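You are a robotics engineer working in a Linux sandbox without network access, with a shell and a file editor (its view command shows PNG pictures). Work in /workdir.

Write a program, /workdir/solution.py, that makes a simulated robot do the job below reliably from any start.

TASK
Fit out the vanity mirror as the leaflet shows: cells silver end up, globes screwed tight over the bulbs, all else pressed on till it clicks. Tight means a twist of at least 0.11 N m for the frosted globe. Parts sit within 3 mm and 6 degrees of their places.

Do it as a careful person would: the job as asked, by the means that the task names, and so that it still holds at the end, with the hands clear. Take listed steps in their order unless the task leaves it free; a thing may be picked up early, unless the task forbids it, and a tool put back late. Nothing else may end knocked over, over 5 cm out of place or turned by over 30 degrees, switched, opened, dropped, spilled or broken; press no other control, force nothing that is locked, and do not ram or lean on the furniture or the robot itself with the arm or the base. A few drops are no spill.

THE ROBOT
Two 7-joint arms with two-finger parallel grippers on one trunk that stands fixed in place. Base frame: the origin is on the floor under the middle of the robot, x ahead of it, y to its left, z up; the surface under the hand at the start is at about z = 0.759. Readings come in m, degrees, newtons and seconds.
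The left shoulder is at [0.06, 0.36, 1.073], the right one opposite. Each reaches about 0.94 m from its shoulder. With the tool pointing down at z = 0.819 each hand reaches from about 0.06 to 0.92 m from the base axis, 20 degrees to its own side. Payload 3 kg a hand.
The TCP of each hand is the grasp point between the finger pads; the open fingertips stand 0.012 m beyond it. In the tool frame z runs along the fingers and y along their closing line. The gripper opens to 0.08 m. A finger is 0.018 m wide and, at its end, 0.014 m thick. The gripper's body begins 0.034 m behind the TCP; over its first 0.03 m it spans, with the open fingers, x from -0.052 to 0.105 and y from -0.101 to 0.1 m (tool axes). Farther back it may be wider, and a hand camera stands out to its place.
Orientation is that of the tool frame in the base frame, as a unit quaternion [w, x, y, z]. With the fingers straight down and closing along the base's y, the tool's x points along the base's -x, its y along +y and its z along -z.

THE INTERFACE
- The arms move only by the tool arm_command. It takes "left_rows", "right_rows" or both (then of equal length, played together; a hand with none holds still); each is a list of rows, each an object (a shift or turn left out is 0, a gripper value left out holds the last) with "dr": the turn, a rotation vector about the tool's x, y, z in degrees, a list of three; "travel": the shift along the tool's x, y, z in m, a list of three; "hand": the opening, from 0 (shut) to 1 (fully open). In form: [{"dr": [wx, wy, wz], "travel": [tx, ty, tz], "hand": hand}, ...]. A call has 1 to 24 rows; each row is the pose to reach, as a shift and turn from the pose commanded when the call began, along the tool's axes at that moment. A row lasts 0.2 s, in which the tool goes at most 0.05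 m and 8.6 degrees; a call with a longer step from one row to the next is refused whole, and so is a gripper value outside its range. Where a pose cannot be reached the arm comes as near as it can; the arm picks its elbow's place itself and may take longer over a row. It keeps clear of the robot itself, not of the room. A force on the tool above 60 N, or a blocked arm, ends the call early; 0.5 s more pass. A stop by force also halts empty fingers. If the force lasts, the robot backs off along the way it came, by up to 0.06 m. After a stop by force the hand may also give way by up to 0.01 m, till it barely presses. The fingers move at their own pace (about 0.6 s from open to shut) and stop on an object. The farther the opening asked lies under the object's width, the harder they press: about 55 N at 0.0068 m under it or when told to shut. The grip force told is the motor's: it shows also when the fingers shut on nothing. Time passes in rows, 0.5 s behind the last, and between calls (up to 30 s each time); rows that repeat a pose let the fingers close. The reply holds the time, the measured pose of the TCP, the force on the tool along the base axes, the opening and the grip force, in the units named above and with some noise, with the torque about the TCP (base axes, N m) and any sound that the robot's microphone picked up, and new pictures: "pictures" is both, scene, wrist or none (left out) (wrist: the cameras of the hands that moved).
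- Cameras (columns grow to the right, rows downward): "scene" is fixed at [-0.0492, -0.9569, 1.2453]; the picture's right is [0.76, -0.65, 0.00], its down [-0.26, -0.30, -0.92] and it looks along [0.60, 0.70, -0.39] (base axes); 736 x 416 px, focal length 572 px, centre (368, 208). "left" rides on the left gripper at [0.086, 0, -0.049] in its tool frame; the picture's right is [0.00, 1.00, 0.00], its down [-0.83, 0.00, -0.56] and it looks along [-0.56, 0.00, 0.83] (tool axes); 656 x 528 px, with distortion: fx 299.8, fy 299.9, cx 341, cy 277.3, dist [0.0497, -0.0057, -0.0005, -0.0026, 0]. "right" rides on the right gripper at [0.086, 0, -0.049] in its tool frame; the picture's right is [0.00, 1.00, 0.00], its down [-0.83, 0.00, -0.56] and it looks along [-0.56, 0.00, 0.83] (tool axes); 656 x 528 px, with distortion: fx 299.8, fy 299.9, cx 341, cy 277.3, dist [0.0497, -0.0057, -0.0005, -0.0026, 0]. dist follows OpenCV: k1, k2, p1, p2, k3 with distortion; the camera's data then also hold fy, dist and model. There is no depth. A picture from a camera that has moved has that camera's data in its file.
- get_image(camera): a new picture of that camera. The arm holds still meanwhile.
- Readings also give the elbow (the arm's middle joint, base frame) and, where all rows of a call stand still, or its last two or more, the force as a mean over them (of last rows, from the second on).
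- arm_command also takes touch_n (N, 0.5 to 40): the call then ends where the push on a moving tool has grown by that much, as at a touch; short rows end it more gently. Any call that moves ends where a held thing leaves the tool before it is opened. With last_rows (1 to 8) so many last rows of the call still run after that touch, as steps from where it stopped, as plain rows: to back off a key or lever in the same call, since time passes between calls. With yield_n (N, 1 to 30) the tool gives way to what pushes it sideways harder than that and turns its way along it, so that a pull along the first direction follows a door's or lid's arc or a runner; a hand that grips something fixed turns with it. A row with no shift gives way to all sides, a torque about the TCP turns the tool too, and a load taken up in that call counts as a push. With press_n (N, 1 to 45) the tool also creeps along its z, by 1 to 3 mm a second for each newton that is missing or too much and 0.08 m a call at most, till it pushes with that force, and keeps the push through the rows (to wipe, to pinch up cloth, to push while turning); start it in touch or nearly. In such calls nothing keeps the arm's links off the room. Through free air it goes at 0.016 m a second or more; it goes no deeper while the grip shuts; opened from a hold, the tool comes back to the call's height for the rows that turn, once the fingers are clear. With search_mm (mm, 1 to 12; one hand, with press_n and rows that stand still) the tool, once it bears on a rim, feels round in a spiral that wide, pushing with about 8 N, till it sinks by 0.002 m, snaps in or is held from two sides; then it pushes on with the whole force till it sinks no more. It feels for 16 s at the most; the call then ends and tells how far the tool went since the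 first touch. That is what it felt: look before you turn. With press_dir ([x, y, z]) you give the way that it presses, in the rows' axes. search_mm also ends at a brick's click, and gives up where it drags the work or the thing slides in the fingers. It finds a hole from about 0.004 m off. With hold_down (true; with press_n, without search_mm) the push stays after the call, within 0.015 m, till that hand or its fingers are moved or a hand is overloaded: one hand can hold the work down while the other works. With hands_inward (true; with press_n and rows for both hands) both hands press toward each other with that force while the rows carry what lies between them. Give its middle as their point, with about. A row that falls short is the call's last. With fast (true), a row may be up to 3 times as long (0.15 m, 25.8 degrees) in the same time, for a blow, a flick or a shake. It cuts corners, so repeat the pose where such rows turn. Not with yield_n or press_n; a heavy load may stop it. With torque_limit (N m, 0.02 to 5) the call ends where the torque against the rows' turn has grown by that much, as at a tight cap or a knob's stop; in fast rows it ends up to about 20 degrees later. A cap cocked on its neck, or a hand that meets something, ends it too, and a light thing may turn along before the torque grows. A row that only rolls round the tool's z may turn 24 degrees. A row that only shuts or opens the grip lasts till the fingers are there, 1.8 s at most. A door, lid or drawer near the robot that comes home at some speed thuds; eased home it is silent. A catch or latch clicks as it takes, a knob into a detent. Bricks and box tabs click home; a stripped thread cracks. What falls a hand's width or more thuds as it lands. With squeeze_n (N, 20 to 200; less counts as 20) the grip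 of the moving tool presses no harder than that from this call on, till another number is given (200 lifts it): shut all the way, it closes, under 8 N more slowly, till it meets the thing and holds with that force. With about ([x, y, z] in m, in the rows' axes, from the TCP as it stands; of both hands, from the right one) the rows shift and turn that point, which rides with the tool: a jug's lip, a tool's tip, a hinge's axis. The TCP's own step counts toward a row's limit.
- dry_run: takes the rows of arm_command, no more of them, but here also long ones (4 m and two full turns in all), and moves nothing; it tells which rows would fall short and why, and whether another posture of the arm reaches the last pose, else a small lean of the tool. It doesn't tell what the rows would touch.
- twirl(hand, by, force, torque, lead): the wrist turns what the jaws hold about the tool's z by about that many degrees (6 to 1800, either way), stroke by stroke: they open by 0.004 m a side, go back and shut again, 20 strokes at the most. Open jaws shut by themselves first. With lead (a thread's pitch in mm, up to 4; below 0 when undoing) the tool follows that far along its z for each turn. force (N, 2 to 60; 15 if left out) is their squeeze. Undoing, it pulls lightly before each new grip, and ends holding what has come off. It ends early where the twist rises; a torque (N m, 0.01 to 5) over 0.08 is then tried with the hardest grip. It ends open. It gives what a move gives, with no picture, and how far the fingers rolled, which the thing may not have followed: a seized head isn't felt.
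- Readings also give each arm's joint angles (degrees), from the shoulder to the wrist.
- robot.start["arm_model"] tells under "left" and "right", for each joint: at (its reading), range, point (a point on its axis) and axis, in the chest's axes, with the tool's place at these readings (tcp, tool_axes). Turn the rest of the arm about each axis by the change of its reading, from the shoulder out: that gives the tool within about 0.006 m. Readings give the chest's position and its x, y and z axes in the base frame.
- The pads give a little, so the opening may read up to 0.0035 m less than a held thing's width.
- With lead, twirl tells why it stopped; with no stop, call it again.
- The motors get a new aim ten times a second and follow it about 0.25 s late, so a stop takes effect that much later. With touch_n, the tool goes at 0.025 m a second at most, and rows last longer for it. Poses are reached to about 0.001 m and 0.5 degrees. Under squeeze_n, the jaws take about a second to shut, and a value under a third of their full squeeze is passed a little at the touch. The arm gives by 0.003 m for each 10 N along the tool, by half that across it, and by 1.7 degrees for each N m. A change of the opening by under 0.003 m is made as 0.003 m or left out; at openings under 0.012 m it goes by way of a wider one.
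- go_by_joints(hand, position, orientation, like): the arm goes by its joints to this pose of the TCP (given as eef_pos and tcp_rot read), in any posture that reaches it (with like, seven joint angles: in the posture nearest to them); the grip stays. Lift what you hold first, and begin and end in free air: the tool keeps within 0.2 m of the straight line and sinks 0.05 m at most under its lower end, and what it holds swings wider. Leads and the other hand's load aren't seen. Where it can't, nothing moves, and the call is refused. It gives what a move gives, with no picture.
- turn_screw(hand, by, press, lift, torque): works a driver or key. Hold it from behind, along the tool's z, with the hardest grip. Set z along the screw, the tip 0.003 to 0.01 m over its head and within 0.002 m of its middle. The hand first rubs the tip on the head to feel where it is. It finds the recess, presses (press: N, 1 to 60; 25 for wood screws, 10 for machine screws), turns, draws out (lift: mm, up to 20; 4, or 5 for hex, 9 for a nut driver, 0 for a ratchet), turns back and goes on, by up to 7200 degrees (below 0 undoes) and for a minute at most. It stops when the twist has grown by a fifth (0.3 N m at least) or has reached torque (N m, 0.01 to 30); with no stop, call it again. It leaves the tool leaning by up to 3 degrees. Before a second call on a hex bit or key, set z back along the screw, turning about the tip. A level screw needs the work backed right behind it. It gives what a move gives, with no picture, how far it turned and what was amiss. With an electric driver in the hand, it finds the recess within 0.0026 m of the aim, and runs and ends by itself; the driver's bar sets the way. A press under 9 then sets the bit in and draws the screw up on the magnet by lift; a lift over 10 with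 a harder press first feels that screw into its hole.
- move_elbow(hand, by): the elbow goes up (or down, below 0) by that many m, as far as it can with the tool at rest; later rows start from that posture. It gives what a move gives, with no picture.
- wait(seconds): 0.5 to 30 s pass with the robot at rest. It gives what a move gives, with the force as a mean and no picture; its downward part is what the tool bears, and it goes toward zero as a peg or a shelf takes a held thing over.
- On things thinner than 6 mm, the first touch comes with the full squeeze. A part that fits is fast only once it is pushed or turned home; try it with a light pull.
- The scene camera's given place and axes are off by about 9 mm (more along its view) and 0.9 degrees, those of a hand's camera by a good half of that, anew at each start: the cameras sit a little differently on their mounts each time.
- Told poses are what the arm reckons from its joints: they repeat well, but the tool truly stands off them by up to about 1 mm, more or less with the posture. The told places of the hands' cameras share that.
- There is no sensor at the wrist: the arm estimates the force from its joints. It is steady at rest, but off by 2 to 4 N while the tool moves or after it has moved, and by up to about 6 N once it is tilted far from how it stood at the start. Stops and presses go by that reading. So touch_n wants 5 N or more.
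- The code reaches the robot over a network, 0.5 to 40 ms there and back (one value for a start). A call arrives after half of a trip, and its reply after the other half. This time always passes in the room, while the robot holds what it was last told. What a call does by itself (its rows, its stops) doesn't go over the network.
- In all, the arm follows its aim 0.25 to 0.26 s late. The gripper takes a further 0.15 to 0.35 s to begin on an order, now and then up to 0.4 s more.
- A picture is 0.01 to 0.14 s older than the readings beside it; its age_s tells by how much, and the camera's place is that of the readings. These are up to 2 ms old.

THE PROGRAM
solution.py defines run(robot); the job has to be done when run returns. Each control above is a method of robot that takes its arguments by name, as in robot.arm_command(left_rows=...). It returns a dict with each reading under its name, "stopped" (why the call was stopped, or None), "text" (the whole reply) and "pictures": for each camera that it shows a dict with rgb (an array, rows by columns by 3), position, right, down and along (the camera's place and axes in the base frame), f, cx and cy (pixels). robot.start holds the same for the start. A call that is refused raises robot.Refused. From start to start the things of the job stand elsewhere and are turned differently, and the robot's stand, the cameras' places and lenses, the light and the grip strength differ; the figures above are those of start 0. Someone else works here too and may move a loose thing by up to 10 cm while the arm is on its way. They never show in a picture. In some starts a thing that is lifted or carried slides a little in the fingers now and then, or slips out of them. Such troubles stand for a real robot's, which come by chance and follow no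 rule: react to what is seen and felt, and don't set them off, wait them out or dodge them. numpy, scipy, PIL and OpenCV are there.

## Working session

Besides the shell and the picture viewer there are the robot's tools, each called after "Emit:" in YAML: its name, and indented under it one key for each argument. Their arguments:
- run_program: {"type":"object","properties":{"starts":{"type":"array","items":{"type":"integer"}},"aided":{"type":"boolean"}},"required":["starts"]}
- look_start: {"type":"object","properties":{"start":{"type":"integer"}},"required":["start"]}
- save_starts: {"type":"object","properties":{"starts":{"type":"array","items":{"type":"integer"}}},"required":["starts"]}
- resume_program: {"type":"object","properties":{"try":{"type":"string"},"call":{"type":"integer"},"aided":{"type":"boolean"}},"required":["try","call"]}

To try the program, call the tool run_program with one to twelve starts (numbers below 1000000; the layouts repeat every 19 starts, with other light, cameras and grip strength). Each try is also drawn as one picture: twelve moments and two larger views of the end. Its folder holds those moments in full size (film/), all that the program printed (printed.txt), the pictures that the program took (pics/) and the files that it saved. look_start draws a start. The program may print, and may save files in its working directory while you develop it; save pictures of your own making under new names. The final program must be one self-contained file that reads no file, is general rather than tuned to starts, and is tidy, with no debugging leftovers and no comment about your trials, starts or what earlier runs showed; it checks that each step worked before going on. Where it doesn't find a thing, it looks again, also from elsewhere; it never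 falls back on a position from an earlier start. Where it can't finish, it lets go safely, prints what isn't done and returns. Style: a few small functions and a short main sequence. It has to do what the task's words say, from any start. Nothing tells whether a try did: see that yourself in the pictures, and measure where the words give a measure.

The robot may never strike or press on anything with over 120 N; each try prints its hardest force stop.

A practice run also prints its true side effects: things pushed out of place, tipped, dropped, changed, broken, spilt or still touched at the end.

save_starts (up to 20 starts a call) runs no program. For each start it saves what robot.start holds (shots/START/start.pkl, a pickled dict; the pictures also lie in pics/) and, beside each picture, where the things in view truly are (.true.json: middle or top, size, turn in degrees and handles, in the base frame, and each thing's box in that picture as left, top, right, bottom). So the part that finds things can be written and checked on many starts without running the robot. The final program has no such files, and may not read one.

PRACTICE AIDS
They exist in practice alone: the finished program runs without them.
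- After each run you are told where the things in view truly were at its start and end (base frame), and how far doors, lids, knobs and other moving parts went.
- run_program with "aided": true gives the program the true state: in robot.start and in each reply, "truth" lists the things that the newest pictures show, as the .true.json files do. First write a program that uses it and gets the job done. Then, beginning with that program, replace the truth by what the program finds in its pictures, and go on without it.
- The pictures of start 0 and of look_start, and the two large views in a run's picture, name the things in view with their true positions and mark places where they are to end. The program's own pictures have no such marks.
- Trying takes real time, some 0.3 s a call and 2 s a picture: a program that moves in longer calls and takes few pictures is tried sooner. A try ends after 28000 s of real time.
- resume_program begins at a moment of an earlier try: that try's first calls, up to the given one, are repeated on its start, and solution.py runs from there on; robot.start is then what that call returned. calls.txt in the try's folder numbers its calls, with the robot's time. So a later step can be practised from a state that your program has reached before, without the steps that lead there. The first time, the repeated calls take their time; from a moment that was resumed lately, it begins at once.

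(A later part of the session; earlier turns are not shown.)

Emit:
run_program:
  starts: [19,21,22,42,25,26,27,28,29]
  aided: true

```text
start 19: the program ran to its end; ended at 65 s after 59 calls; force stops 0; side effects: none; picture: runs/012_start19/film.png
truly, at the start (base frame, m): vanity mirror frame middle [0.581, 0.14, 0.779], turned -87.0 degrees; battery cell middle [0.48, 0.555, 0.789], turned 54.0 degrees; battery cell middle [0.598, 0.43, 0.789], turned 81.0 degrees; small bulb middle [0.674, -0.142, 0.771], turned -76.0 degrees; small bulb middle [0.597, 0.314, 0.766], turned -26.0 degrees; small bulb middle [0.496, -0.042, 0.766], turned 170.0 degrees; small bulb middle [0.509, 0.367, 0.78], turned -87.0 degrees; small bulb middle [0.538, -0.156, 0.771], turned 71.0 degrees; frosted globe middle [0.552, 0.529, 0.784], turned -87.0 degrees; frosted globe middle [0.602, -0.083, 0.784], turned -88.0 degrees; frosted globe middle [0.556, 0.449, 0.784], turned -87.0 degrees; frosted globe middle [0.605, -0.163, 0.784], turned -88.0 degrees; frosted globe middle [0.561, 0.37, 0.784], turned -87.0 degrees; frosted globe middle [0.572, -0.265, 0.784], turned 13.0 degrees; battery cover middle [0.622, 0.373, 0.776], turned -87.0 degrees; dimmer knob middle [0.546, -0.198, 0.772], turned -134.0 degrees
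truly, at the end (base frame, m): vanity mirror frame middle [0.581, 0.14, 0.779], turned -87.0 degrees; battery cell middle [0.48, 0.555, 0.789], turned 54.0 degrees; battery cell middle [0.598, 0.43, 0.789], turned 81.0 degrees; small bulb middle [0.512, 0.588, 0.766], turned 38.0 degrees; small bulb middle [0.674, -0.142, 0.771], turned -76.0 degrees; small bulb middle [0.597, 0.314, 0.766], turned -26.0 degrees; small bulb middle [0.496, -0.042, 0.766], turned 170.0 degrees; small bulb middle [0.509, 0.367, 0.78], turned -87.0 degrees; small bulb middle [0.538, -0.156, 0.771], turned 71.0 degrees; frosted globe middle [0.552, 0.529, 0.784], turned -87.0 degrees; frosted globe middle [0.602, -0.083, 0.784], turned -88.0 degrees; frosted globe middle [0.556, 0.449, 0.784], turned -87.0 degrees; frosted globe middle [0.605, -0.163, 0.784], turned -88.0 degrees; frosted globe middle [0.561, 0.37, 0.784], turned -87.0 degrees; frosted globe middle [0.572, -0.265, 0.784], turned 13.0 degrees; battery cover middle [0.622, 0.373, 0.776], turned -87.0 degrees

start 21: the program ran to its end; ended at 68 s after 59 calls; force stops 0; side effects: none; picture: runs/012_start21/film.png
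truly, at the start (base frame, m): vanity mirror frame middle [0.647, 0.1, 0.779], turned -100.0 degrees; battery cell middle [0.758, 0.487, 0.789], turned -104.0 degrees; battery cell middle [0.744, 0.388, 0.789], turned -98.0 degrees; small bulb middle [0.646, 0.518, 0.77], turned -25.0 degrees; small bulb middle [0.726, -0.127, 0.765], turned 92.0 degrees; small bulb middle [0.617, 0.392, 0.77], turned -137.0 degrees; small bulb middle [0.548, -0.183, 0.771], turned -31.0 degrees; small bulb middle [0.789, 0.314, 0.765], turned 83.0 degrees; small bulb middle [0.574, -0.081, 0.765], turned -37.0 degrees; frosted globe middle [0.695, 0.486, 0.784], turned -98.0 degrees; frosted globe middle [0.612, -0.144, 0.784], turned -98.0 degrees; frosted globe middle [0.684, 0.407, 0.784], turned -98.0 degrees; frosted globe middle [0.601, -0.223, 0.784], turned -98.0 degrees; frosted globe middle [0.673, 0.327, 0.784], turned -98.0 degrees; frosted globe middle [0.59, -0.303, 0.784], turned -98.0 degrees; battery cover middle [0.735, 0.319, 0.776], turned -98.0 degrees
truly, at the end (base frame, m): vanity mirror frame middle [0.647, 0.1, 0.779], turned -100.0 degrees; battery cell middle [0.758, 0.487, 0.789], turned -104.0 degrees; battery cell middle [0.744, 0.388, 0.789], turned -98.0 degrees; small bulb middle [0.646, 0.518, 0.77], turned -25.0 degrees; small bulb middle [0.726, -0.127, 0.765], turned 92.0 degrees; small bulb middle [0.617, 0.392, 0.77], turned -137.0 degrees; small bulb middle [0.548, -0.183, 0.771], turned -31.0 degrees; small bulb middle [0.789, 0.314, 0.765], turned 83.0 degrees; small bulb middle [0.574, -0.081, 0.765], turned -37.0 degrees; frosted globe middle [0.695, 0.486, 0.784], turned -98.0 degrees; frosted globe middle [0.612, -0.144, 0.784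], turned -98.0 degrees; frosted globe middle [0.684, 0.407, 0.784], turned -98.0 degrees; frosted globe middle [0.601, -0.223, 0.784], turned -98.0 degrees; frosted globe middle [0.673, 0.327, 0.784], turned -98.0 degrees; frosted globe middle [0.59, -0.303, 0.784], turned -98.0 degrees; battery cover middle [0.735, 0.319, 0.776], turned -98.0 degrees
short left [0.7600915  0.49739926 0.95463555] [-10.0, 25] 0.0022043872344850637

start 22: the program ran to its end; ended at 67 s after 59 calls; force stops 0; side effects: none; picture: runs/012_start22/film.png
truly, at the start (base frame, m): vanity mirror frame middle [0.487, 0.065, 0.782], turned -103.0 degrees; battery cell middle [0.676, 0.441, 0.792], turned 157.0 degrees; battery cell middle [0.655, 0.332, 0.792], turned 31.0 degrees; small bulb middle [0.556, -0.151, 0.768], turned 77.0 degrees; small bulb middle [0.488, 0.288, 0.773], turned 89.0 degrees; small bulb middle [0.503, -0.395, 0.768], turned -111.0 degrees; small bulb middle [0.505, 0.357, 0.773], turned 44.0 degrees; small bulb middle [0.375, -0.101, 0.768], turned -173.0 degrees; frosted globe middle [0.599, 0.451, 0.786], turned -105.0 degrees; frosted globe middle [0.443, -0.179, 0.786], turned -103.0 degrees; frosted globe middle [0.578, 0.373, 0.786], turned -105.0 degrees; frosted globe middle [0.515, -0.192, 0.786], turned 99.0 degrees; frosted globe middle [0.557, 0.296, 0.786], turned -105.0 degrees; frosted globe middle [0.406, -0.335, 0.786], turned -103.0 degrees; battery cover middle [0.617, 0.28, 0.779], turned -105.0 degrees; dimmer knob middle [0.371, -0.215, 0.775], turned -50.0 degrees
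truly, at the end (base frame, m): vanity mirror frame middle [0.487, 0.065, 0.782], turned -103.0 degrees; battery cell middle [0.676, 0.441, 0.792], turned 157.0 degrees; battery cell middle [0.655, 0.332, 0.792], turned 31.0 degrees; small bulb middle [0.544, 0.493, 0.773], turned 20.0 degrees; small bulb middle [0.556, -0.151, 0.768], turned 77.0 degrees; small bulb middle [0.488, 0.288, 0.773], turned 89.0 degrees; small bulb middle [0.503, -0.395, 0.768], turned -111.0 degrees; small bulb middle [0.505, 0.357, 0.773], turned 44.0 degrees; small bulb middle [0.375, -0.101, 0.768], turned -173.0 degrees; frosted globe middle [0.599, 0.451, 0.786], turned -105.0 degrees; frosted globe middle [0.443, -0.179, 0.786], turned -103.0 degrees; frosted globe middle [0.578, 0.373, 0.786], turned -105.0 degrees; frosted globe middle [0.515, -0.192, 0.786], turned 99.0 degrees; frosted globe middle [0.557, 0.296, 0.786], turned -105.0 degrees; frosted globe middle [0.406, -0.335, 0.786], turned -103.0 degrees; battery cover middle [0.617, 0.28, 0.779], turned -105.0 degrees
truly, parts that move: brush washer button slides from 0 (shut) to 4 (open) mm: -0 at the start, -0 to -0 on the way, -0 at the end
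short left [0.4  0.5  1.05] [0] 0.0020024984394500824

start 42: the program crashed; ended at 48 s after 42 calls; force stops 0; side effects: none; picture: runs/012_start42/film.png
truly, at the start (base frame, m): vanity mirror frame middle [0.703, 0.186, 0.788], turned -100.0 degrees; battery cell middle [0.822, 0.612, 0.798], turned 48.0 degrees; battery cell middle [0.796, 0.462, 0.798], turned 107.0 degrees; small bulb middle [0.829, 0.575, 0.78], turned 37.0 degrees; small bulb middle [0.55, -0.174, 0.775], turned -124.0 degrees; small bulb middle [0.636, 0.48, 0.775], turned 55.0 degrees; small bulb middle [0.74, -0.101, 0.78], turned 135.0 degrees; small bulb middle [0.833, 0.372, 0.775], turned -155.0 degrees; small bulb middle [0.57, -0.049, 0.775], turned -116.0 degrees; frosted globe middle [0.639, 0.61, 0.788], turned 98.0 degrees; frosted globe middle [0.666, -0.026, 0.793], turned -98.0 degrees; frosted globe middle [0.738, 0.509, 0.793], turned -98.0 degrees; frosted globe middle [0.656, -0.105, 0.793], turned -98.0 degrees; frosted globe middle [0.727, 0.43, 0.793], turned -98.0 degrees; frosted globe middle [0.645, -0.185, 0.793], turned -98.0 degrees; battery cover middle [0.789, 0.422, 0.785], turned -98.0 degrees
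truly, at the end (base frame, m): vanity mirror frame middle [0.703, 0.186, 0.788], turned -100.0 degrees; battery cell middle [0.822, 0.612, 0.798], turned 48.0 degrees; battery cell middle [0.796, 0.462, 0.798], turned 107.0 degrees; small bulb middle [0.829, 0.575, 0.78], turned 37.0 degrees; small bulb middle [0.55, -0.174, 0.775], turned -124.0 degrees; small bulb middle [0.636, 0.48, 0.775], turned 55.0 degrees; small bulb middle [0.74, -0.101, 0.78], turned 135.0 degrees; small bulb middle [0.833, 0.372, 0.775], turned -155.0 degrees; small bulb middle [0.57, -0.049, 0.775], turned -116.0 degrees; frosted globe middle [0.639, 0.61, 0.788], turned 98.0 degrees; frosted globe middle [0.666, -0.026, 0.793], turned -98.0 degrees; frosted globe middle [0.738, 0.509, 0.793], turned -98.0 degrees; frosted globe middle [0.656, -0.105, 0.793], turned -98.0 degrees; frosted globe middle [0.727, 0.43, 0.793], turned -98.0 degrees; frosted globe middle [0.645, -0.185, 0.793], turned -98.0 degrees; battery cover middle [0.789, 0.422, 0.785], turned -98.0 degrees
short left [0.79178075 0.44552617 0.96363555] [-10.0, 25] 0.07352372638393438
short left [0.8160915  0.58339926 0.96363555] [-10.0, 25] 0.2091168002493851
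short left [0.4  0.5  1.05] [0] 0.0026795522013947685
short right [0.63599763 0.03636149 1.12      ] [10.0, 20] 0.020596017820396297
Traceback (most recent call last):
  File "solution.py", line 60, in run
    R.aim(W(0,-90,33),0.25,[y+80,5],'cal',0.04)
    ~~~~~^^^^^^^^^^^^^^^^^^^^^^^^^^^^^^^^^^^^^^
  File "solution.py", line 36, in aim
    s.go(p,angles,hand); s.look(tag)
    ~~~~^^^^^^^^^^^^^^^
  File "solution.py", line 26, in go
    s.send(rows)
    ~~~~~~^^^^^^
  File "solution.py", line 16, in send
    r=s.robot.arm_command(**{s.side+'_rows':rows},**kw); ST.update(r)
Refused: row 1 steps farther than a row can; nothing moved

start 25: the program ran to its end; ended at 65 s after 57 calls; force stops 0; side effects: none; picture: runs/012_start25/film.png
truly, at the start (base frame, m): vanity mirror frame middle [0.49, 0.179, 0.771], turned -92.0 degrees; battery cell middle [0.568, 0.555, 0.781], turned 168.0 degrees; battery cell middle [0.559, 0.476, 0.781], turned -91.0 degrees; small bulb middle [0.442, 0.621, 0.757], turned 94.0 degrees; small bulb middle [0.448, -0.143, 0.762], turned -3.0 degrees; small bulb middle [0.402, 0.443, 0.757], turned 147.0 degrees; small bulb middle [0.572, -0.236, 0.762], turned 120.0 degrees; small bulb middle [0.506, 0.378, 0.762], turned -148.0 degrees; small bulb middle [0.594, -0.114, 0.762], turned -19.0 degrees; frosted globe middle [0.498, 0.567, 0.775], turned -91.0 degrees; frosted globe middle [0.405, -0.094, 0.77], turned -8.0 degrees; frosted globe middle [0.497, 0.487, 0.775], turned -91.0 degrees; frosted globe middle [0.506, -0.121, 0.775], turned -94.0 degrees; frosted globe middle [0.496, 0.407, 0.775], turned -91.0 degrees; frosted globe middle [0.439, -0.219, 0.775], turned 123.0 degrees; battery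 cover middle [0.558, 0.406, 0.768], turned -91.0 degrees
truly, at the end (base frame, m): vanity mirror frame middle [0.49, 0.179, 0.771], turned -92.0 degrees; battery cell middle [0.568, 0.555, 0.781], turned 168.0 degrees; battery cell middle [0.559, 0.476, 0.781], turned -91.0 degrees; small bulb middle [0.442, 0.621, 0.757], turned 94.0 degrees; small bulb middle [0.448, -0.143, 0.762], turned -3.0 degrees; small bulb middle [0.402, 0.443, 0.757], turned 147.0 degrees; small bulb middle [0.506, 0.378, 0.762], turned -148.0 degrees; small bulb middle [0.594, -0.114, 0.762], turned -19.0 degrees; frosted globe middle [0.498, 0.567, 0.775], turned -91.0 degrees; frosted globe middle [0.405, -0.094, 0.77], turned -8.0 degrees; frosted globe middle [0.497, 0.487, 0.775], turned -91.0 degrees; frosted globe middle [0.506, -0.121, 0.775], turned -94.0 degrees; frosted globe middle [0.496, 0.407, 0.775], turned -91.0 degrees; frosted globe middle [0.439, -0.219, 0.775], turned 123.0 degrees; battery cover middle [0.558, 0.406, 0.768], turned -91.0 degrees; dimmer knob middle [0.572, -0.066, 0.764], turned -94.0 degrees
short left [0.442 0.621 0.841] [-2.0] 0.002014944167961009

start 26: the program crashed; ended at 57 s after 50 calls; force stops 0; side effects: none; picture: runs/012_start26/film.png
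truly, at the start (base frame, m): vanity mirror frame middle [0.568, 0.285, 0.787], turned -89.0 degrees; battery cell middle [0.537, 0.746, 0.792], turned -59.0 degrees; battery cell middle [0.624, 0.632, 0.797], turned 71.0 degrees; small bulb middle [0.492, 0.644, 0.779], turned 18.0 degrees; small bulb middle [0.532, 0.018, 0.779], turned -67.0 degrees; small bulb middle [0.542, 0.477, 0.779], turned -77.0 degrees; small bulb middle [0.654, -0.106, 0.779], turned 157.0 degrees; small bulb middle [0.64, 0.577, 0.779], turned -57.0 degrees; small bulb middle [0.484, 0.079, 0.774], turned 152.0 degrees; frosted globe middle [0.55, 0.671, 0.792], turned -81.0 degrees; frosted globe middle [0.58, 0.068, 0.792], turned -88.0 degrees; frosted globe middle [0.562, 0.592, 0.792], turned -81.0 degrees; frosted globe middle [0.583, -0.012, 0.792], turned -88.0 degrees; frosted globe middle [0.574, 0.513, 0.792], turned -81.0 degrees; frosted globe middle [0.587, -0.092, 0.792], turned -88.0 degrees; battery cover middle [0.636, 0.522, 0.784], turned -81.0 degrees
truly, at the end (base frame, m): vanity mirror frame middle [0.568, 0.285, 0.787], turned -89.0 degrees; battery cell middle [0.537, 0.746, 0.792], turned -59.0 degrees; battery cell middle [0.624, 0.632, 0.797], turned 71.0 degrees; small bulb middle [0.492, 0.644, 0.779], turned 18.0 degrees; small bulb middle [0.532, 0.018, 0.779], turned -67.0 degrees; small bulb middle [0.542, 0.477, 0.779], turned -77.0 degrees; small bulb middle [0.64, 0.577, 0.779], turned -57.0 degrees; small bulb middle [0.484, 0.079, 0.774], turned 152.0 degrees; frosted globe middle [0.55, 0.671, 0.792], turned -81.0 degrees; frosted globe middle [0.58, 0.068, 0.792], turned -88.0 degrees; frosted globe middle [0.562, 0.592, 0.792], turned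 -81.0 degrees; frosted globe middle [0.583, -0.012, 0.792], turned -88.0 degrees; frosted globe middle [0.574, 0.513, 0.792], turned -81.0 degrees; frosted globe middle [0.587, -0.092, 0.792], turned -88.0 degrees; battery cover middle [0.636, 0.522, 0.784], turned -81.0 degrees; dimmer knob middle [0.642, 0.051, 0.78], turned -88.0 degrees
short right [0.57787893 0.21103345 0.96602235] [61.0, 25] 0.028948292239307675
Traceback (most recent call last):
  File "solution.py", line 64, in run
    R.aim(W(30,-230,0),0.28,[y,25],'tray')
    ~~~~~^^^^^^^^^^^^^^^^^^^^^^^^^^^^^^^^^
  File "solution.py", line 36, in aim
    s.go(p,angles,hand); s.look(tag)
    ~~~~^^^^^^^^^^^^^^^
  File "solution.py", line 26, in go
    s.send(rows)
    ~~~~~~^^^^^^
  File "solution.py", line 16, in send
    r=s.robot.arm_command(**{s.side+'_rows':rows},**kw); ST.update(r)
Refused: row 1 steps farther than a row can; nothing moved

start 27: the program crashed; ended at 60 s after 52 calls; force stops 0; side effects: none; picture: runs/012_start27/film.png
truly, at the start (base frame, m): vanity mirror frame middle [0.518, 0.264, 0.78], turned -87.0 degrees; battery cell middle [0.568, 0.674, 0.791], turned 170.0 degrees; battery cell middle [0.567, 0.568, 0.791], turned -88.0 degrees; small bulb middle [0.582, 0.719, 0.767], turned 7.0 degrees; small bulb middle [0.614, -0.021, 0.772], turned 178.0 degrees; small bulb middle [0.629, 0.51, 0.767], turned 71.0 degrees; small bulb middle [0.43, 0.054, 0.767], turned -97.0 degrees; small bulb middle [0.436, 0.542, 0.772], turned -6.0 degrees; small bulb middle [0.597, -0.015, 0.772], turned -11.0 degrees; frosted globe middle [0.48, 0.724, 0.78], turned 168.0 degrees; frosted globe middle [0.476, -0.065, 0.785], turned 93.0 degrees; frosted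 globe middle [0.504, 0.576, 0.785], turned -88.0 degrees; frosted globe middle [0.481, 0.02, 0.785], turned 74.0 degrees; frosted globe middle [0.507, 0.497, 0.785], turned -88.0 degrees; frosted globe middle [0.535, -0.115, 0.785], turned -92.0 degrees; battery cover middle [0.569, 0.498, 0.777], turned -88.0 degrees
truly, at the end (base frame, m): vanity mirror frame middle [0.518, 0.264, 0.78], turned -87.0 degrees; battery cell middle [0.568, 0.674, 0.791], turned 170.0 degrees; battery cell middle [0.567, 0.568, 0.791], turned -88.0 degrees; small bulb middle [0.582, 0.719, 0.767], turned 7.0 degrees; small bulb middle [0.614, -0.021, 0.772], turned 178.0 degrees; small bulb middle [0.629, 0.51, 0.767], turned 71.0 degrees; small bulb middle [0.43, 0.054, 0.767], turned -97.0 degrees; small bulb middle [0.597, -0.015, 0.772], turned -11.0 degrees; frosted globe middle [0.48, 0.724, 0.78], turned 168.0 degrees; frosted globe middle [0.476, -0.065, 0.785], turned 93.0 degrees; frosted globe middle [0.504, 0.576, 0.785], turned -88.0 degrees; frosted globe middle [0.481, 0.02, 0.785], turned 74.0 degrees; frosted globe middle [0.507, 0.497, 0.785], turned -88.0 degrees; frosted globe middle [0.535, -0.115, 0.785], turned -92.0 degrees; battery cover middle [0.569, 0.498, 0.777], turned -88.0 degrees; dimmer knob middle [0.602, 0.023, 0.773], turned -92.0 degrees
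short right [0.53045431 0.19042328 0.95902235] [63.0, 25] 0.009136395343846809
short right [0.57019916 0.07747627 0.95563555] [3.0, 25] 0.11596493135730086
Traceback (most recent call last):
  File "solution.py", line 65, in run
    R.aim(W(30,-330,0),0.28,[y,25],'tray')
    ~~~~~^^^^^^^^^^^^^^^^^^^^^^^^^^^^^^^^^
  File "solution.py", line 36, in aim
    s.go(p,angles,hand); s.look(tag)
    ~~~~^^^^^^^^^^^^^^^
  File "solution.py", line 26, in go
    s.send(rows)
    ~~~~~~^^^^^^
  File "solution.py", line 16, in send
    r=s.robot.arm_command(**{s.side+'_rows':rows},**kw); ST.update(r)
Refused: row 1 steps farther than a row can; nothing moved

start 28: the program ran to its end; ended at 65 s after 59 calls; force stops 0; side effects: none; picture: runs/012_start28/film.png
truly, at the start (base frame, m): vanity mirror frame middle [0.512, 0.235, 0.783], turned -79.0 degrees; battery cell middle [0.483, 0.595, 0.793], turned -79.0 degrees; battery cell middle [0.494, 0.536, 0.793], turned -79.0 degrees; small bulb middle [0.348, 0.623, 0.774], turned -150.0 degrees; small bulb middle [0.476, -0.156, 0.769], turned -100.0 degrees; small bulb middle [0.554, 0.557, 0.769], turned -76.0 degrees; small bulb middle [0.461, -0.03, 0.769], turned -104.0 degrees; small bulb middle [0.384, 0.494, 0.774], turned -152.0 degrees; small bulb middle [0.459, -0.07, 0.769], turned 121.0 degrees; frosted globe middle [0.489, 0.643, 0.787], turned 90.0 degrees; frosted globe middle [0.55, 0.015, 0.787], turned -79.0 degrees; frosted globe middle [0.432, 0.534, 0.787], turned -79.0 degrees; frosted globe middle [0.638, -0.022, 0.787], turned -159.0 degrees; frosted globe middle [0.447, 0.456, 0.787], turned -79.0 degrees; frosted globe middle [0.58, -0.142, 0.787], turned -79.0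 degrees; battery cover middle [0.508, 0.468, 0.78], turned -79.0 degrees
truly, at the end (base frame, m): vanity mirror frame middle [0.512, 0.235, 0.783], turned -79.0 degrees; battery cell middle [0.483, 0.595, 0.793], turned -79.0 degrees; battery cell middle [0.494, 0.536, 0.793], turned -79.0 degrees; small bulb middle [0.348, 0.623, 0.774], turned -150.0 degrees; small bulb middle [0.476, -0.156, 0.769], turned -100.0 degrees; small bulb middle [0.554, 0.557, 0.769], turned -76.0 degrees; small bulb middle [0.461, -0.03, 0.769], turned -104.0 degrees; small bulb middle [0.384, 0.494, 0.774], turned -152.0 degrees; small bulb middle [0.459, -0.07, 0.769], turned 121.0 degrees; frosted globe middle [0.489, 0.643, 0.787], turned 90.0 degrees; frosted globe middle [0.55, 0.015, 0.787], turned -79.0 degrees; frosted globe middle [0.432, 0.534, 0.787], turned -79.0 degrees; frosted globe middle [0.638, -0.022, 0.787], turned -159.0 degrees; frosted globe middle [0.447, 0.456, 0.787], turned -79.0 degrees; frosted globe middle [0.58, -0.142, 0.787], turned -79.0 degrees; battery cover middle [0.508, 0.468, 0.78], turned -79.0 degrees

start 29: the program ran to its end; ended at 65 s after 59 calls; force stops 0; side effects: none; picture: runs/012_start29/film.png
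truly, at the start (base frame, m): vanity mirror frame middle [0.588, 0.159, 0.771], turned -100.0 degrees; battery cell middle [0.686, 0.566, 0.781], turned 73.0 degrees; battery cell middle [0.665, 0.446, 0.781], turned -97.0 degrees; small bulb middle [0.733, 0.569, 0.758], turned -54.0 degrees; small bulb middle [0.665, -0.039, 0.758], turned -98.0 degrees; small bulb middle [0.536, 0.448, 0.763], turned 88.0 degrees; small bulb middle [0.603, -0.267, 0.763], turned 60.0 degrees; small bulb middle [0.554, 0.428, 0.763], turned -42.0 degrees; small bulb middle [0.442, -0.142, 0.758], turned 39.0 degrees; frosted globe middle [0.614, 0.543, 0.776], turned -97.0 degrees; frosted globe middle [0.548, -0.078, 0.776], turned -98.0 degrees; frosted globe middle [0.604, 0.464, 0.776], turned -97.0 degrees; frosted globe middle [0.538, -0.158, 0.776], turned -98.0 degrees; frosted globe middle [0.594, 0.385, 0.776], turned -97.0 degrees; frosted globe middle [0.47, -0.2, 0.776], turned 33.0 degrees; battery cover middle [0.656, 0.377, 0.768], turned -97.0 degrees
truly, at the end (base frame, m): vanity mirror frame middle [0.588, 0.159, 0.771], turned -100.0 degrees; battery cell middle [0.686, 0.566, 0.781], turned 73.0 degrees; battery cell middle [0.665, 0.446, 0.781], turned -97.0 degrees; small bulb middle [0.733, 0.569, 0.758], turned -54.0 degrees; small bulb middle [0.665, -0.039, 0.758], turned -98.0 degrees; small bulb middle [0.536, 0.448, 0.763], turned 88.0 degrees; small bulb middle [0.603, -0.267, 0.763], turned 60.0 degrees; small bulb middle [0.554, 0.428, 0.763], turned -42.0 degrees; small bulb middle [0.442, -0.142, 0.758], turned 39.0 degrees; frosted globe middle [0.614, 0.543, 0.776], turned -97.0 degrees; frosted globe middle [0.548, -0.078, 0.776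], turned -98.0 degrees; frosted globe middle [0.604, 0.464, 0.776], turned -97.0 degrees; frosted globe middle [0.538, -0.158, 0.776], turned -98.0 degrees; frosted globe middle [0.594, 0.385, 0.776], turned -97.0 degrees; frosted globe middle [0.47, -0.2, 0.776], turned 33.0 degrees; battery cover middle [0.656, 0.377, 0.768], turned -97.0 degrees
short left [0.4  0.5  1.05] [0] 0.0020099751242242275
```

Emit:
run_program:
  starts: [30,31,32,33,34,35,36,37]
  aided: true

```text
start 30: the program crashed; ended at 59 s after 52 calls; force stops 0; side effects: none; picture: runs/013_start30/film.png
truly, at the start (base frame, m): vanity mirror frame middle [0.612, 0.205, 0.778], turned -95.0 degrees; battery cell middle [0.707, 0.571, 0.789], turned -96.0 degrees; battery cell middle [0.701, 0.512, 0.789], turned -96.0 degrees; small bulb middle [0.714, 0.621, 0.77], turned -1.0 degrees; small bulb middle [0.519, 0.006, 0.77], turned -19.0 degrees; small bulb middle [0.715, 0.477, 0.77], turned 132.0 degrees; small bulb middle [0.695, 0.006, 0.765], turned -91.0 degrees; small bulb middle [0.602, 0.379, 0.765], turned 136.0 degrees; small bulb middle [0.693, -0.066, 0.765], turned -95.0 degrees; frosted globe middle [0.649, 0.608, 0.783], turned -96.0 degrees; frosted globe middle [0.571, -0.017, 0.783], turned -92.0 degrees; frosted globe middle [0.641, 0.528, 0.783], turned -96.0 degrees; frosted globe middle [0.569, -0.097, 0.783], turned -92.0 degrees; frosted globe middle [0.632, 0.448, 0.783], turned -96.0 degrees; frosted globe middle [0.566, -0.177, 0.783], turned -92.0 degrees; battery cover middle [0.694, 0.442, 0.775], turned -96.0 degrees
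truly, at the end (base frame, m): vanity mirror frame middle [0.612, 0.205, 0.778], turned -95.0 degrees; battery cell middle [0.707, 0.571, 0.789], turned -96.0 degrees; battery cell middle [0.701, 0.512, 0.789], turned -96.0 degrees; small bulb middle [0.714, 0.621, 0.77], turned -1.0 degrees; small bulb middle [0.519, 0.006, 0.77], turned -19.0 degrees; small bulb middle [0.715, 0.477, 0.77], turned 132.0 degrees; small bulb middle [0.695, 0.006, 0.765], turned -91.0 degrees; small bulb middle [0.602, 0.379, 0.765], turned 136.0 degrees; small bulb middle [0.693, -0.066, 0.765], turned -95.0 degrees; frosted globe middle [0.649, 0.608, 0.783], turned -96.0 degrees; frosted globe middle [0.571, -0.017, 0.783], turned -92.0 degrees; frosted globe middle [0.641, 0.528, 0.783], turned -96.0 degrees; frosted globe middle [0.569, -0.097, 0.783], turned -92.0 degrees; frosted globe middle [0.632, 0.448, 0.783], turned -96.0 degrees; frosted globe middle [0.566, -0.177, 0.783], turned -92.0 degrees; battery cover middle [0.694, 0.442, 0.775], turned -96.0 degrees
short left [0.4  0.5  1.05] [0] 0.00214242852856293
short right [0.6140932  0.13040602 0.95702235] [55.0, 25] 0.015798890034156927
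short right [0.63773208 0.01302679 0.95363555] [-5.0, 25] 0.11857784918097154
Traceback (most recent call last):
  File "solution.py", line 65, in run
    R.aim(W(30,-330,0),0.28,[y,25],'tray')
    ~~~~~^^^^^^^^^^^^^^^^^^^^^^^^^^^^^^^^^
  File "solution.py", line 36, in aim
    s.go(p,angles,hand); s.look(tag)
    ~~~~^^^^^^^^^^^^^^^
  File "solution.py", line 26, in go
    s.send(rows)
    ~~~~~~^^^^^^
  File "solution.py", line 16, in send
    r=s.robot.arm_command(**{s.side+'_rows':rows},**kw); ST.update(r)
Refused: row 1 steps farther than a row can; nothing moved

start 31: the program ran to its end; ended at 67 s after 61 calls; force stops 0; side effects: none; picture: runs/013_start31/film.png
truly, at the start (base frame, m): vanity mirror frame middle [0.535, 0.058, 0.789], turned -96.0 degrees; battery cell middle [0.643, 0.422, 0.799], turned -96.0 degrees; battery cell middle [0.637, 0.362, 0.799], turned -96.0 degrees; small bulb middle [0.588, -0.136, 0.78], turned -132.0 degrees; small bulb middle [0.608, 0.237, 0.775], turned -166.0 degrees; small bulb middle [0.582, -0.355, 0.78], turned 123.0 degrees; small bulb middle [0.686, 0.39, 0.775], turned 76.0 degrees; small bulb middle [0.418, -0.231, 0.775], turned 61.0 degrees; frosted globe middle [0.584, 0.458, 0.793], turned -96.0 degrees; frosted globe middle [0.521, -0.159, 0.793], turned -96.0 degrees; frosted globe middle [0.576, 0.378, 0.793], turned -96.0 degrees; frosted globe middle [0.513, -0.238, 0.793], turned -96.0 degrees; frosted globe middle [0.464, 0.306, 0.788], turned 174.0 degrees; frosted globe middle [0.505, -0.318, 0.793], turned -96.0 degrees; battery cover middle [0.63, 0.293, 0.786], turned -96.0 degrees; dimmer knob middle [0.636, -0.232, 0.777], turned 87.0 degrees
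truly, at the end (base frame, m): vanity mirror frame middle [0.535, 0.058, 0.789], turned -96.0 degrees; battery cell middle [0.643, 0.422, 0.799], turned -96.0 degrees; battery cell middle [0.637, 0.362, 0.799], turned -96.0 degrees; small bulb middle [0.498, 0.501, 0.775], turned -97.0 degrees; small bulb middle [0.588, -0.136, 0.78], turned -132.0 degrees; small bulb middle [0.608, 0.237, 0.775], turned -166.0 degrees; small bulb middle [0.582, -0.355, 0.78], turned 123.0 degrees; small bulb middle [0.686, 0.39, 0.775], turned 76.0 degrees; small bulb middle [0.418, -0.231, 0.775], turned 61.0 degrees; frosted globe middle [0.584, 0.458, 0.793], turned -96.0 degrees; frosted globe middle [0.521, -0.159, 0.793], turned -96.0 degrees; frosted globe middle [0.576, 0.378, 0.793], turned -96.0 degrees; frosted globe middle [0.513, -0.238, 0.793], turned -96.0 degrees; frosted globe middle [0.464, 0.306, 0.788], turned 174.0 degrees; frosted globe middle [0.505, -0.318, 0.793], turned -96.0 degrees; battery cover middle [0.63, 0.293, 0.786], turned -96.0 degrees

start 32: the program crashed; ended at 60 s after 52 calls; force stops 0; side effects: none; picture: runs/013_start32/film.png
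truly, at the start (base frame, m): vanity mirror frame middle [0.596, 0.185, 0.776], turned -87.0 degrees; battery cell middle [0.681, 0.572, 0.787], turned 38.0 degrees; battery cell middle [0.672, 0.486, 0.787], turned -90.0 degrees; small bulb middle [0.718, 0.532, 0.763], turned -4.0 degrees; small bulb middle [0.514, -0.004, 0.763], turned 64.0 degrees; small bulb middle [0.516, 0.475, 0.763], turned 72.0 degrees; small bulb middle [0.514, -0.142, 0.763], turned 70.0 degrees; small bulb middle [0.558, 0.416, 0.777], turned -90.0 degrees; small bulb middle [0.686, -0.008, 0.768], turned 69.0 degrees; frosted globe middle [0.61, 0.576, 0.781], turned -90.0 degrees; frosted globe middle [0.614, -0.033, 0.781], turned -89.0 degrees; frosted globe middle [0.61, 0.496, 0.781], turned -90.0 degrees; frosted globe middle [0.615, -0.113, 0.781], turned -89.0 degrees; frosted globe middle [0.61, 0.416, 0.781], turned -90.0 degrees; frosted globe middle [0.616, -0.193, 0.781], turned -89.0 degrees; battery cover middle [0.672, 0.416, 0.773], turned -90.0 degrees
truly, at the end (base frame, m): vanity mirror frame middle [0.596, 0.185, 0.776], turned -87.0 degrees; battery cell middle [0.681, 0.572, 0.787], turned 38.0 degrees; battery cell middle [0.672, 0.486, 0.787], turned -90.0 degrees; small bulb middle [0.718, 0.532, 0.763], turned -4.0 degrees; small bulb middle [0.514, -0.004, 0.763], turned 64.0 degrees; small bulb middle [0.516, 0.475, 0.763], turned 72.0 degrees; small bulb middle [0.558, 0.416, 0.777], turned -90.0 degrees; small bulb middle [0.686, -0.008, 0.768], turned 69.0 degrees; frosted globe middle [0.61, 0.576, 0.781], turned -90.0 degrees; frosted globe middle [0.614, -0.033, 0.781], turned -89.0 degrees; frosted globe middle [0.61, 0.496, 0.781], turned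 -90.0 degrees; frosted globe middle [0.615, -0.113, 0.781], turned -89.0 degrees; frosted globe middle [0.61, 0.416, 0.781], turned -90.0 degrees; battery cover middle [0.672, 0.416, 0.773], turned -90.0 degrees; dimmer knob middle [0.557, -0.055, 0.769], turned -149.0 degrees; magnifying mirror middle [0.678, -0.152, 0.769], turned -89.0 degrees
truly, parts that move: brush washer button slides from 0 (shut) to 4 (open) mm: -0 at the start, -0 to -0 on the way, -0 at the end
short right [0.60845431 0.11142328 0.95502235] [63.0, 25] 0.006354169977133748
short right [ 0.64819916 -0.00152373  0.95163555] [3.0, 25] 0.11618134914955326
Traceback (most recent call last):
  File "solution.py", line 65, in run
    R.aim(W(30,-330,0),0.28,[y,25],'tray')
    ~~~~~^^^^^^^^^^^^^^^^^^^^^^^^^^^^^^^^^
  File "solution.py", line 36, in aim
    s.go(p,angles,hand); s.look(tag)
    ~~~~^^^^^^^^^^^^^^^
  File "solution.py", line 26, in go
    s.send(rows)
    ~~~~~~^^^^^^
  File "solution.py", line 16, in send
    r=s.robot.arm_command(**{s.side+'_rows':rows},**kw); ST.update(r)
Refused: row 1 steps farther than a row can; nothing moved

start 33: the program crashed; ended at 58 s after 52 calls; force stops 0; side effects: none; picture: runs/013_start33/film.png
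truly, at the start (base frame, m): vanity mirror frame middle [0.64, 0.173, 0.789], turned -92.0 degrees; battery cell middle [0.711, 0.539, 0.799], turned -89.0 degrees; battery cell middle [0.712, 0.479, 0.799], turned -89.0 degrees; small bulb middle [0.595, 0.594, 0.781], turned -85.0 degrees; small bulb middle [0.532, -0.154, 0.775], turned 67.0 degrees; small bulb middle [0.593, 0.429, 0.78], turned -132.0 degrees; small bulb middle [0.699, -0.131, 0.78], turned -138.0 degrees; small bulb middle [0.545, 0.387, 0.775], turned -87.0 degrees; small bulb middle [0.588, -0.19, 0.78], turned 0.0 degrees; frosted globe middle [0.649, 0.568, 0.794], turned -89.0 degrees; frosted globe middle [0.534, -0.026, 0.789], turned 12.0 degrees; frosted globe middle [0.65, 0.488, 0.794], turned -89.0 degrees; frosted globe middle [0.638, -0.143, 0.794], turned -88.0 degrees; frosted globe middle [0.651, 0.408, 0.794], turned -89.0 degrees; frosted globe middle [0.641, -0.223, 0.794], turned -88.0 degrees; battery cover middle [0.713, 0.409, 0.786], turned -89.0 degrees
truly, at the end (base frame, m): vanity mirror frame middle [0.64, 0.173, 0.789], turned -92.0 degrees; battery cell middle [0.711, 0.539, 0.799], turned -89.0 degrees; battery cell middle [0.712, 0.479, 0.799], turned -89.0 degrees; small bulb middle [0.595, 0.594, 0.781], turned -85.0 degrees; small bulb middle [0.532, -0.154, 0.775], turned 67.0 degrees; small bulb middle [0.699, -0.131, 0.78], turned -138.0 degrees; small bulb middle [0.545, 0.387, 0.775], turned -87.0 degrees; small bulb middle [0.588, -0.19, 0.78], turned 0.0 degrees; frosted globe middle [0.649, 0.568, 0.794], turned -89.0 degrees; frosted globe middle [0.534, -0.026, 0.789], turned 12.0 degrees; frosted globe middle [0.65, 0.488, 0.794], turned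 -89.0 degrees; frosted globe middle [0.638, -0.143, 0.794], turned -88.0 degrees; frosted globe middle [0.651, 0.408, 0.794], turned -89.0 degrees; frosted globe middle [0.641, -0.223, 0.794], turned -88.0 degrees; battery cover middle [0.713, 0.409, 0.786], turned -89.0 degrees; dimmer knob middle [0.699, -0.082, 0.782], turned -88.0 degrees
short right [0.64599428 0.0986178  0.96802235] [58.0, 25] 0.01685332726925074
short right [ 0.67574391 -0.01736341  0.96463555] [-2.0, 25] 0.12166937840896613
Traceback (most recent call last):
  File "solution.py", line 65, in run
    R.aim(W(30,-330,0),0.28,[y,25],'tray')
    ~~~~~^^^^^^^^^^^^^^^^^^^^^^^^^^^^^^^^^
  File "solution.py", line 36, in aim
    s.go(p,angles,hand); s.look(tag)
    ~~~~^^^^^^^^^^^^^^^
  File "solution.py", line 26, in go
    s.send(rows)
    ~~~~~~^^^^^^
  File "solution.py", line 16, in send
    r=s.robot.arm_command(**{s.side+'_rows':rows},**kw); ST.update(r)
Refused: row 1 steps farther than a row can; nothing moved

start 34: the program ran to its end; ended at 68 s after 61 calls; force stops 0; side effects: none; picture: runs/013_start34/film.png
truly, at the start (base frame, m): vanity mirror frame middle [0.601, 0.11, 0.781], turned -91.0 degrees; battery cell middle [0.659, 0.469, 0.791], turned -91.0 degrees; battery cell middle [0.658, 0.409, 0.791], turned -91.0 degrees; small bulb middle [0.669, 0.509, 0.773], turned -156.0 degrees; small bulb middle [0.654, -0.083, 0.773], turned -17.0 degrees; small bulb middle [0.71, 0.425, 0.768], turned -117.0 degrees; small bulb middle [0.561, -0.226, 0.773], turned 115.0 degrees; small bulb middle [0.676, 0.286, 0.768], turned 78.0 degrees; small bulb middle [0.563, -0.291, 0.773], turned 17.0 degrees; frosted globe middle [0.498, 0.505, 0.781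], turned -2.0 degrees; frosted globe middle [0.626, -0.11, 0.786], turned -96.0 degrees; frosted globe middle [0.596, 0.42, 0.786], turned -91.0 degrees; frosted globe middle [0.618, -0.19, 0.786], turned -96.0 degrees; frosted globe middle [0.595, 0.34, 0.786], turned -91.0 degrees; frosted globe middle [0.61, -0.269, 0.786], turned -96.0 degrees; battery cover middle [0.657, 0.339, 0.778], turned -91.0 degrees
truly, at the end (base frame, m): vanity mirror frame middle [0.601, 0.11, 0.781], turned -91.0 degrees; battery cell middle [0.659, 0.469, 0.791], turned -91.0 degrees; battery cell middle [0.658, 0.409, 0.791], turned -91.0 degrees; small bulb middle [0.669, 0.509, 0.773], turned -156.0 degrees; small bulb middle [0.654, -0.083, 0.773], turned -17.0 degrees; small bulb middle [0.561, -0.226, 0.773], turned 115.0 degrees; small bulb middle [0.563, -0.291, 0.773], turned 17.0 degrees; frosted globe middle [0.498, 0.505, 0.781], turned -2.0 degrees; frosted globe middle [0.626, -0.11, 0.786], turned -96.0 degrees; frosted globe middle [0.596, 0.42, 0.786], turned -91.0 degrees; frosted globe middle [0.618, -0.19, 0.786], turned -96.0 degrees; frosted globe middle [0.595, 0.34, 0.786], turned -91.0 degrees; frosted globe middle [0.61, -0.269, 0.786], turned -96.0 degrees; battery cover middle [0.657, 0.339, 0.778], turned -91.0 degrees; dimmer knob middle [0.559, -0.121, 0.774], turned 100.0 degrees; magnifying mirror middle [0.676, -0.236, 0.774], turned -96.0 degrees

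start 35: the program crashed; ended at 59 s after 52 calls; force stops 0; side effects: none; picture: runs/013_start35/film.png
truly, at the start (base frame, m): vanity mirror frame middle [0.53, 0.275, 0.787], turned -90.0 degrees; battery cell middle [0.58, 0.671, 0.798], turned 102.0 degrees; battery cell middle [0.586, 0.583, 0.798], turned -87.0 degrees; small bulb middle [0.596, 0.703, 0.779], turned 86.0 degrees; small bulb middle [0.461, -0.135, 0.774], turned -98.0 degrees; small bulb middle [0.419, 0.566, 0.774], turned 48.0 degrees; small bulb middle [0.503, -0.078, 0.779], turned -80.0 degrees; small bulb middle [0.571, 0.481, 0.779], turned -88.0 degrees; small bulb middle [0.623, -0.008, 0.779], turned -169.0 degrees; frosted globe middle [0.458, 0.644, 0.792], turned 59.0 degrees; frosted globe middle [0.567, 0.052, 0.792], turned -89.0 degrees; frosted globe middle [0.523, 0.589, 0.792], turned -87.0 degrees; frosted globe middle [0.568, -0.028, 0.792], turned -89.0 degrees; frosted globe middle [0.527, 0.51, 0.792], turned -87.0 degrees; frosted globe middle [0.57, -0.108, 0.792], turned -89.0 degrees; battery cover middle [0.589, 0.513, 0.784], turned -87.0 degrees
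truly, at the end (base frame, m): vanity mirror frame middle [0.53, 0.275, 0.787], turned -90.0 degrees; battery cell middle [0.58, 0.671, 0.798], turned 102.0 degrees; battery cell middle [0.586, 0.583, 0.798], turned -87.0 degrees; small bulb middle [0.596, 0.703, 0.779], turned 86.0 degrees; small bulb middle [0.419, 0.566, 0.774], turned 48.0 degrees; small bulb middle [0.571, 0.481, 0.779], turned -88.0 degrees; small bulb middle [0.623, -0.008, 0.779], turned -169.0 degrees; frosted globe middle [0.458, 0.644, 0.792], turned 59.0 degrees; frosted globe middle [0.567, 0.052, 0.792], turned -89.0 degrees; frosted globe middle [0.523, 0.589, 0.792], turned -87.0 degrees; frosted globe middle [0.568, -0.028, 0.792], turned -89.0 degrees; frosted globe middle [0.527, 0.51, 0.792], turned -87.0 degrees; frosted globe middle [0.57, -0.108, 0.792], turned -89.0 degrees; battery cover middle [0.589, 0.513, 0.784], turned -87.0 degrees; dimmer knob middle [0.629, 0.033, 0.78], turned -89.0 degrees; magnifying mirror middle [0.631, -0.067, 0.78], turned -89.0 degrees
truly, parts that move: brush washer button slides from 0 (shut) to 4 (open) mm: -0 at the start, -0 to -0 on the way, -0 at the end
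short right [0.52294197 0.18597191 0.96188351] [80.0, 5] 0.0020969162379629344
short right [0.53858653 0.20087231 0.96602235] [60.0, 25] 0.015466055947351722
short right [0.57236573 0.086      0.96263555] [0.0, 25] 0.11899506006960581
Traceback (most recent call last):
  File "solution.py", line 65, in run
    R.aim(W(30,-330,0),0.28,[y,25],'tray')
    ~~~~~^^^^^^^^^^^^^^^^^^^^^^^^^^^^^^^^^
  File "solution.py", line 36, in aim
    s.go(p,angles,hand); s.look(tag)
    ~~~~^^^^^^^^^^^^^^^
  File "solution.py", line 26, in go
    s.send(rows)
    ~~~~~~^^^^^^
  File "solution.py", line 16, in send
    r=s.robot.arm_command(**{s.side+'_rows':rows},**kw); ST.update(r)
Refused: row 1 steps farther than a row can; nothing moved

start 36: the program ran to its end; ended at 64 s after 59 calls; force stops 0; side effects: none; picture: runs/013_start36/film.png
truly, at the start (base frame, m): vanity mirror frame middle [0.499, 0.172, 0.785], turned -80.0 degrees; battery cell middle [0.543, 0.564, 0.795], turned 121.0 degrees; battery cell middle [0.565, 0.461, 0.795], turned -51.0 degrees; small bulb middle [0.522, -0.258, 0.776], turned -97.0 degrees; small bulb middle [0.392, 0.36, 0.771], turned 98.0 degrees; small bulb middle [0.61, -0.03, 0.776], turned -175.0 degrees; small bulb middle [0.488, -0.033, 0.776], turned -76.0 degrees; frosted globe middle [0.469, 0.552, 0.79], turned -80.0 degrees; frosted globe middle [0.549, -0.058, 0.79], turned -82.0 degrees; frosted globe middle [0.483, 0.473, 0.79], turned -80.0 degrees; frosted globe middle [0.561, -0.137, 0.79], turned -82.0 degrees; frosted globe middle [0.497, 0.394, 0.79], turned -80.0 degrees; frosted globe middle [0.651, -0.23, 0.79], turned -107.0 degrees; battery cover middle [0.558, 0.405, 0.782], turned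 -80.0 degrees; dimmer knob middle [0.611, -0.104, 0.778], turned 7.0 degrees; magnifying mirror middle [0.628, -0.167, 0.778], turned -82.0 degrees
truly, at the end (base frame, m): vanity mirror frame middle [0.499, 0.172, 0.785], turned -80.0 degrees; battery cell middle [0.543, 0.564, 0.795], turned 121.0 degrees; battery cell middle [0.565, 0.461, 0.795], turned -51.0 degrees; small bulb middle [0.508, 0.625, 0.771], turned -136.0 degrees; small bulb middle [0.392, 0.36, 0.771], turned 98.0 degrees; small bulb middle [0.61, -0.03, 0.776], turned -175.0 degrees; small bulb middle [0.427, 0.419, 0.776], turned -58.0 degrees; small bulb middle [0.488, -0.033, 0.776], turned -76.0 degrees; frosted globe middle [0.469, 0.552, 0.79], turned -80.0 degrees; frosted globe middle [0.549, -0.058, 0.79], turned -82.0 degrees; frosted globe middle [0.483, 0.473, 0.79], turned -80.0 degrees; frosted globe middle [0.561, -0.137, 0.79], turned -82.0 degrees; frosted globe middle [0.497, 0.394, 0.79], turned -80.0 degrees; frosted globe middle [0.651, -0.23, 0.79], turned -107.0 degrees; battery cover middle [0.558, 0.405, 0.782], turned -80.0 degrees; dimmer knob middle [0.611, -0.104, 0.778], turned 7.0 degrees

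start 37: the program ran to its end; ended at 67 s after 59 calls; force stops 0; side effects: none; picture: runs/013_start37/film.png
truly, at the start (base frame, m): vanity mirror frame middle [0.596, 0.13, 0.78], turned -87.0 degrees; battery cell middle [0.657, 0.534, 0.791], turned -179.0 degrees; battery cell middle [0.641, 0.429, 0.791], turned -87.0 degrees; small bulb middle [0.658, -0.162, 0.772], turned 27.0 degrees; small bulb middle [0.665, 0.411, 0.772], turned 30.0 degrees; small bulb middle [0.706, -0.043, 0.767], turned -170.0 degrees; small bulb middle [0.484, 0.314, 0.767], turned 69.0 degrees; small bulb middle [0.682, -0.287, 0.772], turned 141.0 degrees; frosted globe middle [0.575, 0.515, 0.785], turned -87.0 degrees; frosted globe middle [0.61, -0.105, 0.785], turned -86.0 degrees; frosted globe middle [0.579, 0.436, 0.785], turned -87.0 degrees; frosted globe middle [0.616, -0.184, 0.785], turned -86.0 degrees; frosted globe middle [0.583, 0.356, 0.785], turned -87.0 degrees; frosted globe middle [0.621, -0.264, 0.785], turned -86.0 degrees; battery cover middle [0.645, 0.359, 0.777], turned -87.0 degrees; dimmer knob middle [0.558, -0.17, 0.773], turned 158.0 degrees
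truly, at the end (base frame, m): vanity mirror frame middle [0.596, 0.13, 0.78], turned -87.0 degrees; battery cell middle [0.657, 0.534, 0.791], turned -179.0 degrees; battery cell middle [0.641, 0.429, 0.791], turned -87.0 degrees; small bulb middle [0.47, 0.559, 0.767], turned 63.0 degrees; small bulb middle [0.658, -0.162, 0.772], turned 27.0 degrees; small bulb middle [0.665, 0.411, 0.772], turned 30.0 degrees; small bulb middle [0.706, -0.043, 0.767], turned -170.0 degrees; small bulb middle [0.484, 0.314, 0.767], turned 69.0 degrees; small bulb middle [0.682, -0.287, 0.772], turned 141.0 degrees; frosted globe middle [0.575, 0.515, 0.785], turned -87.0 degrees; frosted globe middle [0.61, -0.105, 0.785], turned -86.0 degrees; frosted globe middle [0.579, 0.436, 0.785], turned -87.0 degrees; frosted globe middle [0.616, -0.184, 0.785], turned -86.0 degrees; frosted globe middle [0.583, 0.356, 0.785], turned -87.0 degrees; frosted globe middle [0.621, -0.264, 0.785], turned -86.0 degrees; battery cover middle [0.645, 0.359, 0.777], turned -87.0 degrees
truly, parts that move: brush washer button slides from 0 (shut) to 4 (open) mm: -0 at the start, -0 to -0 on the way, -0 at the end
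```

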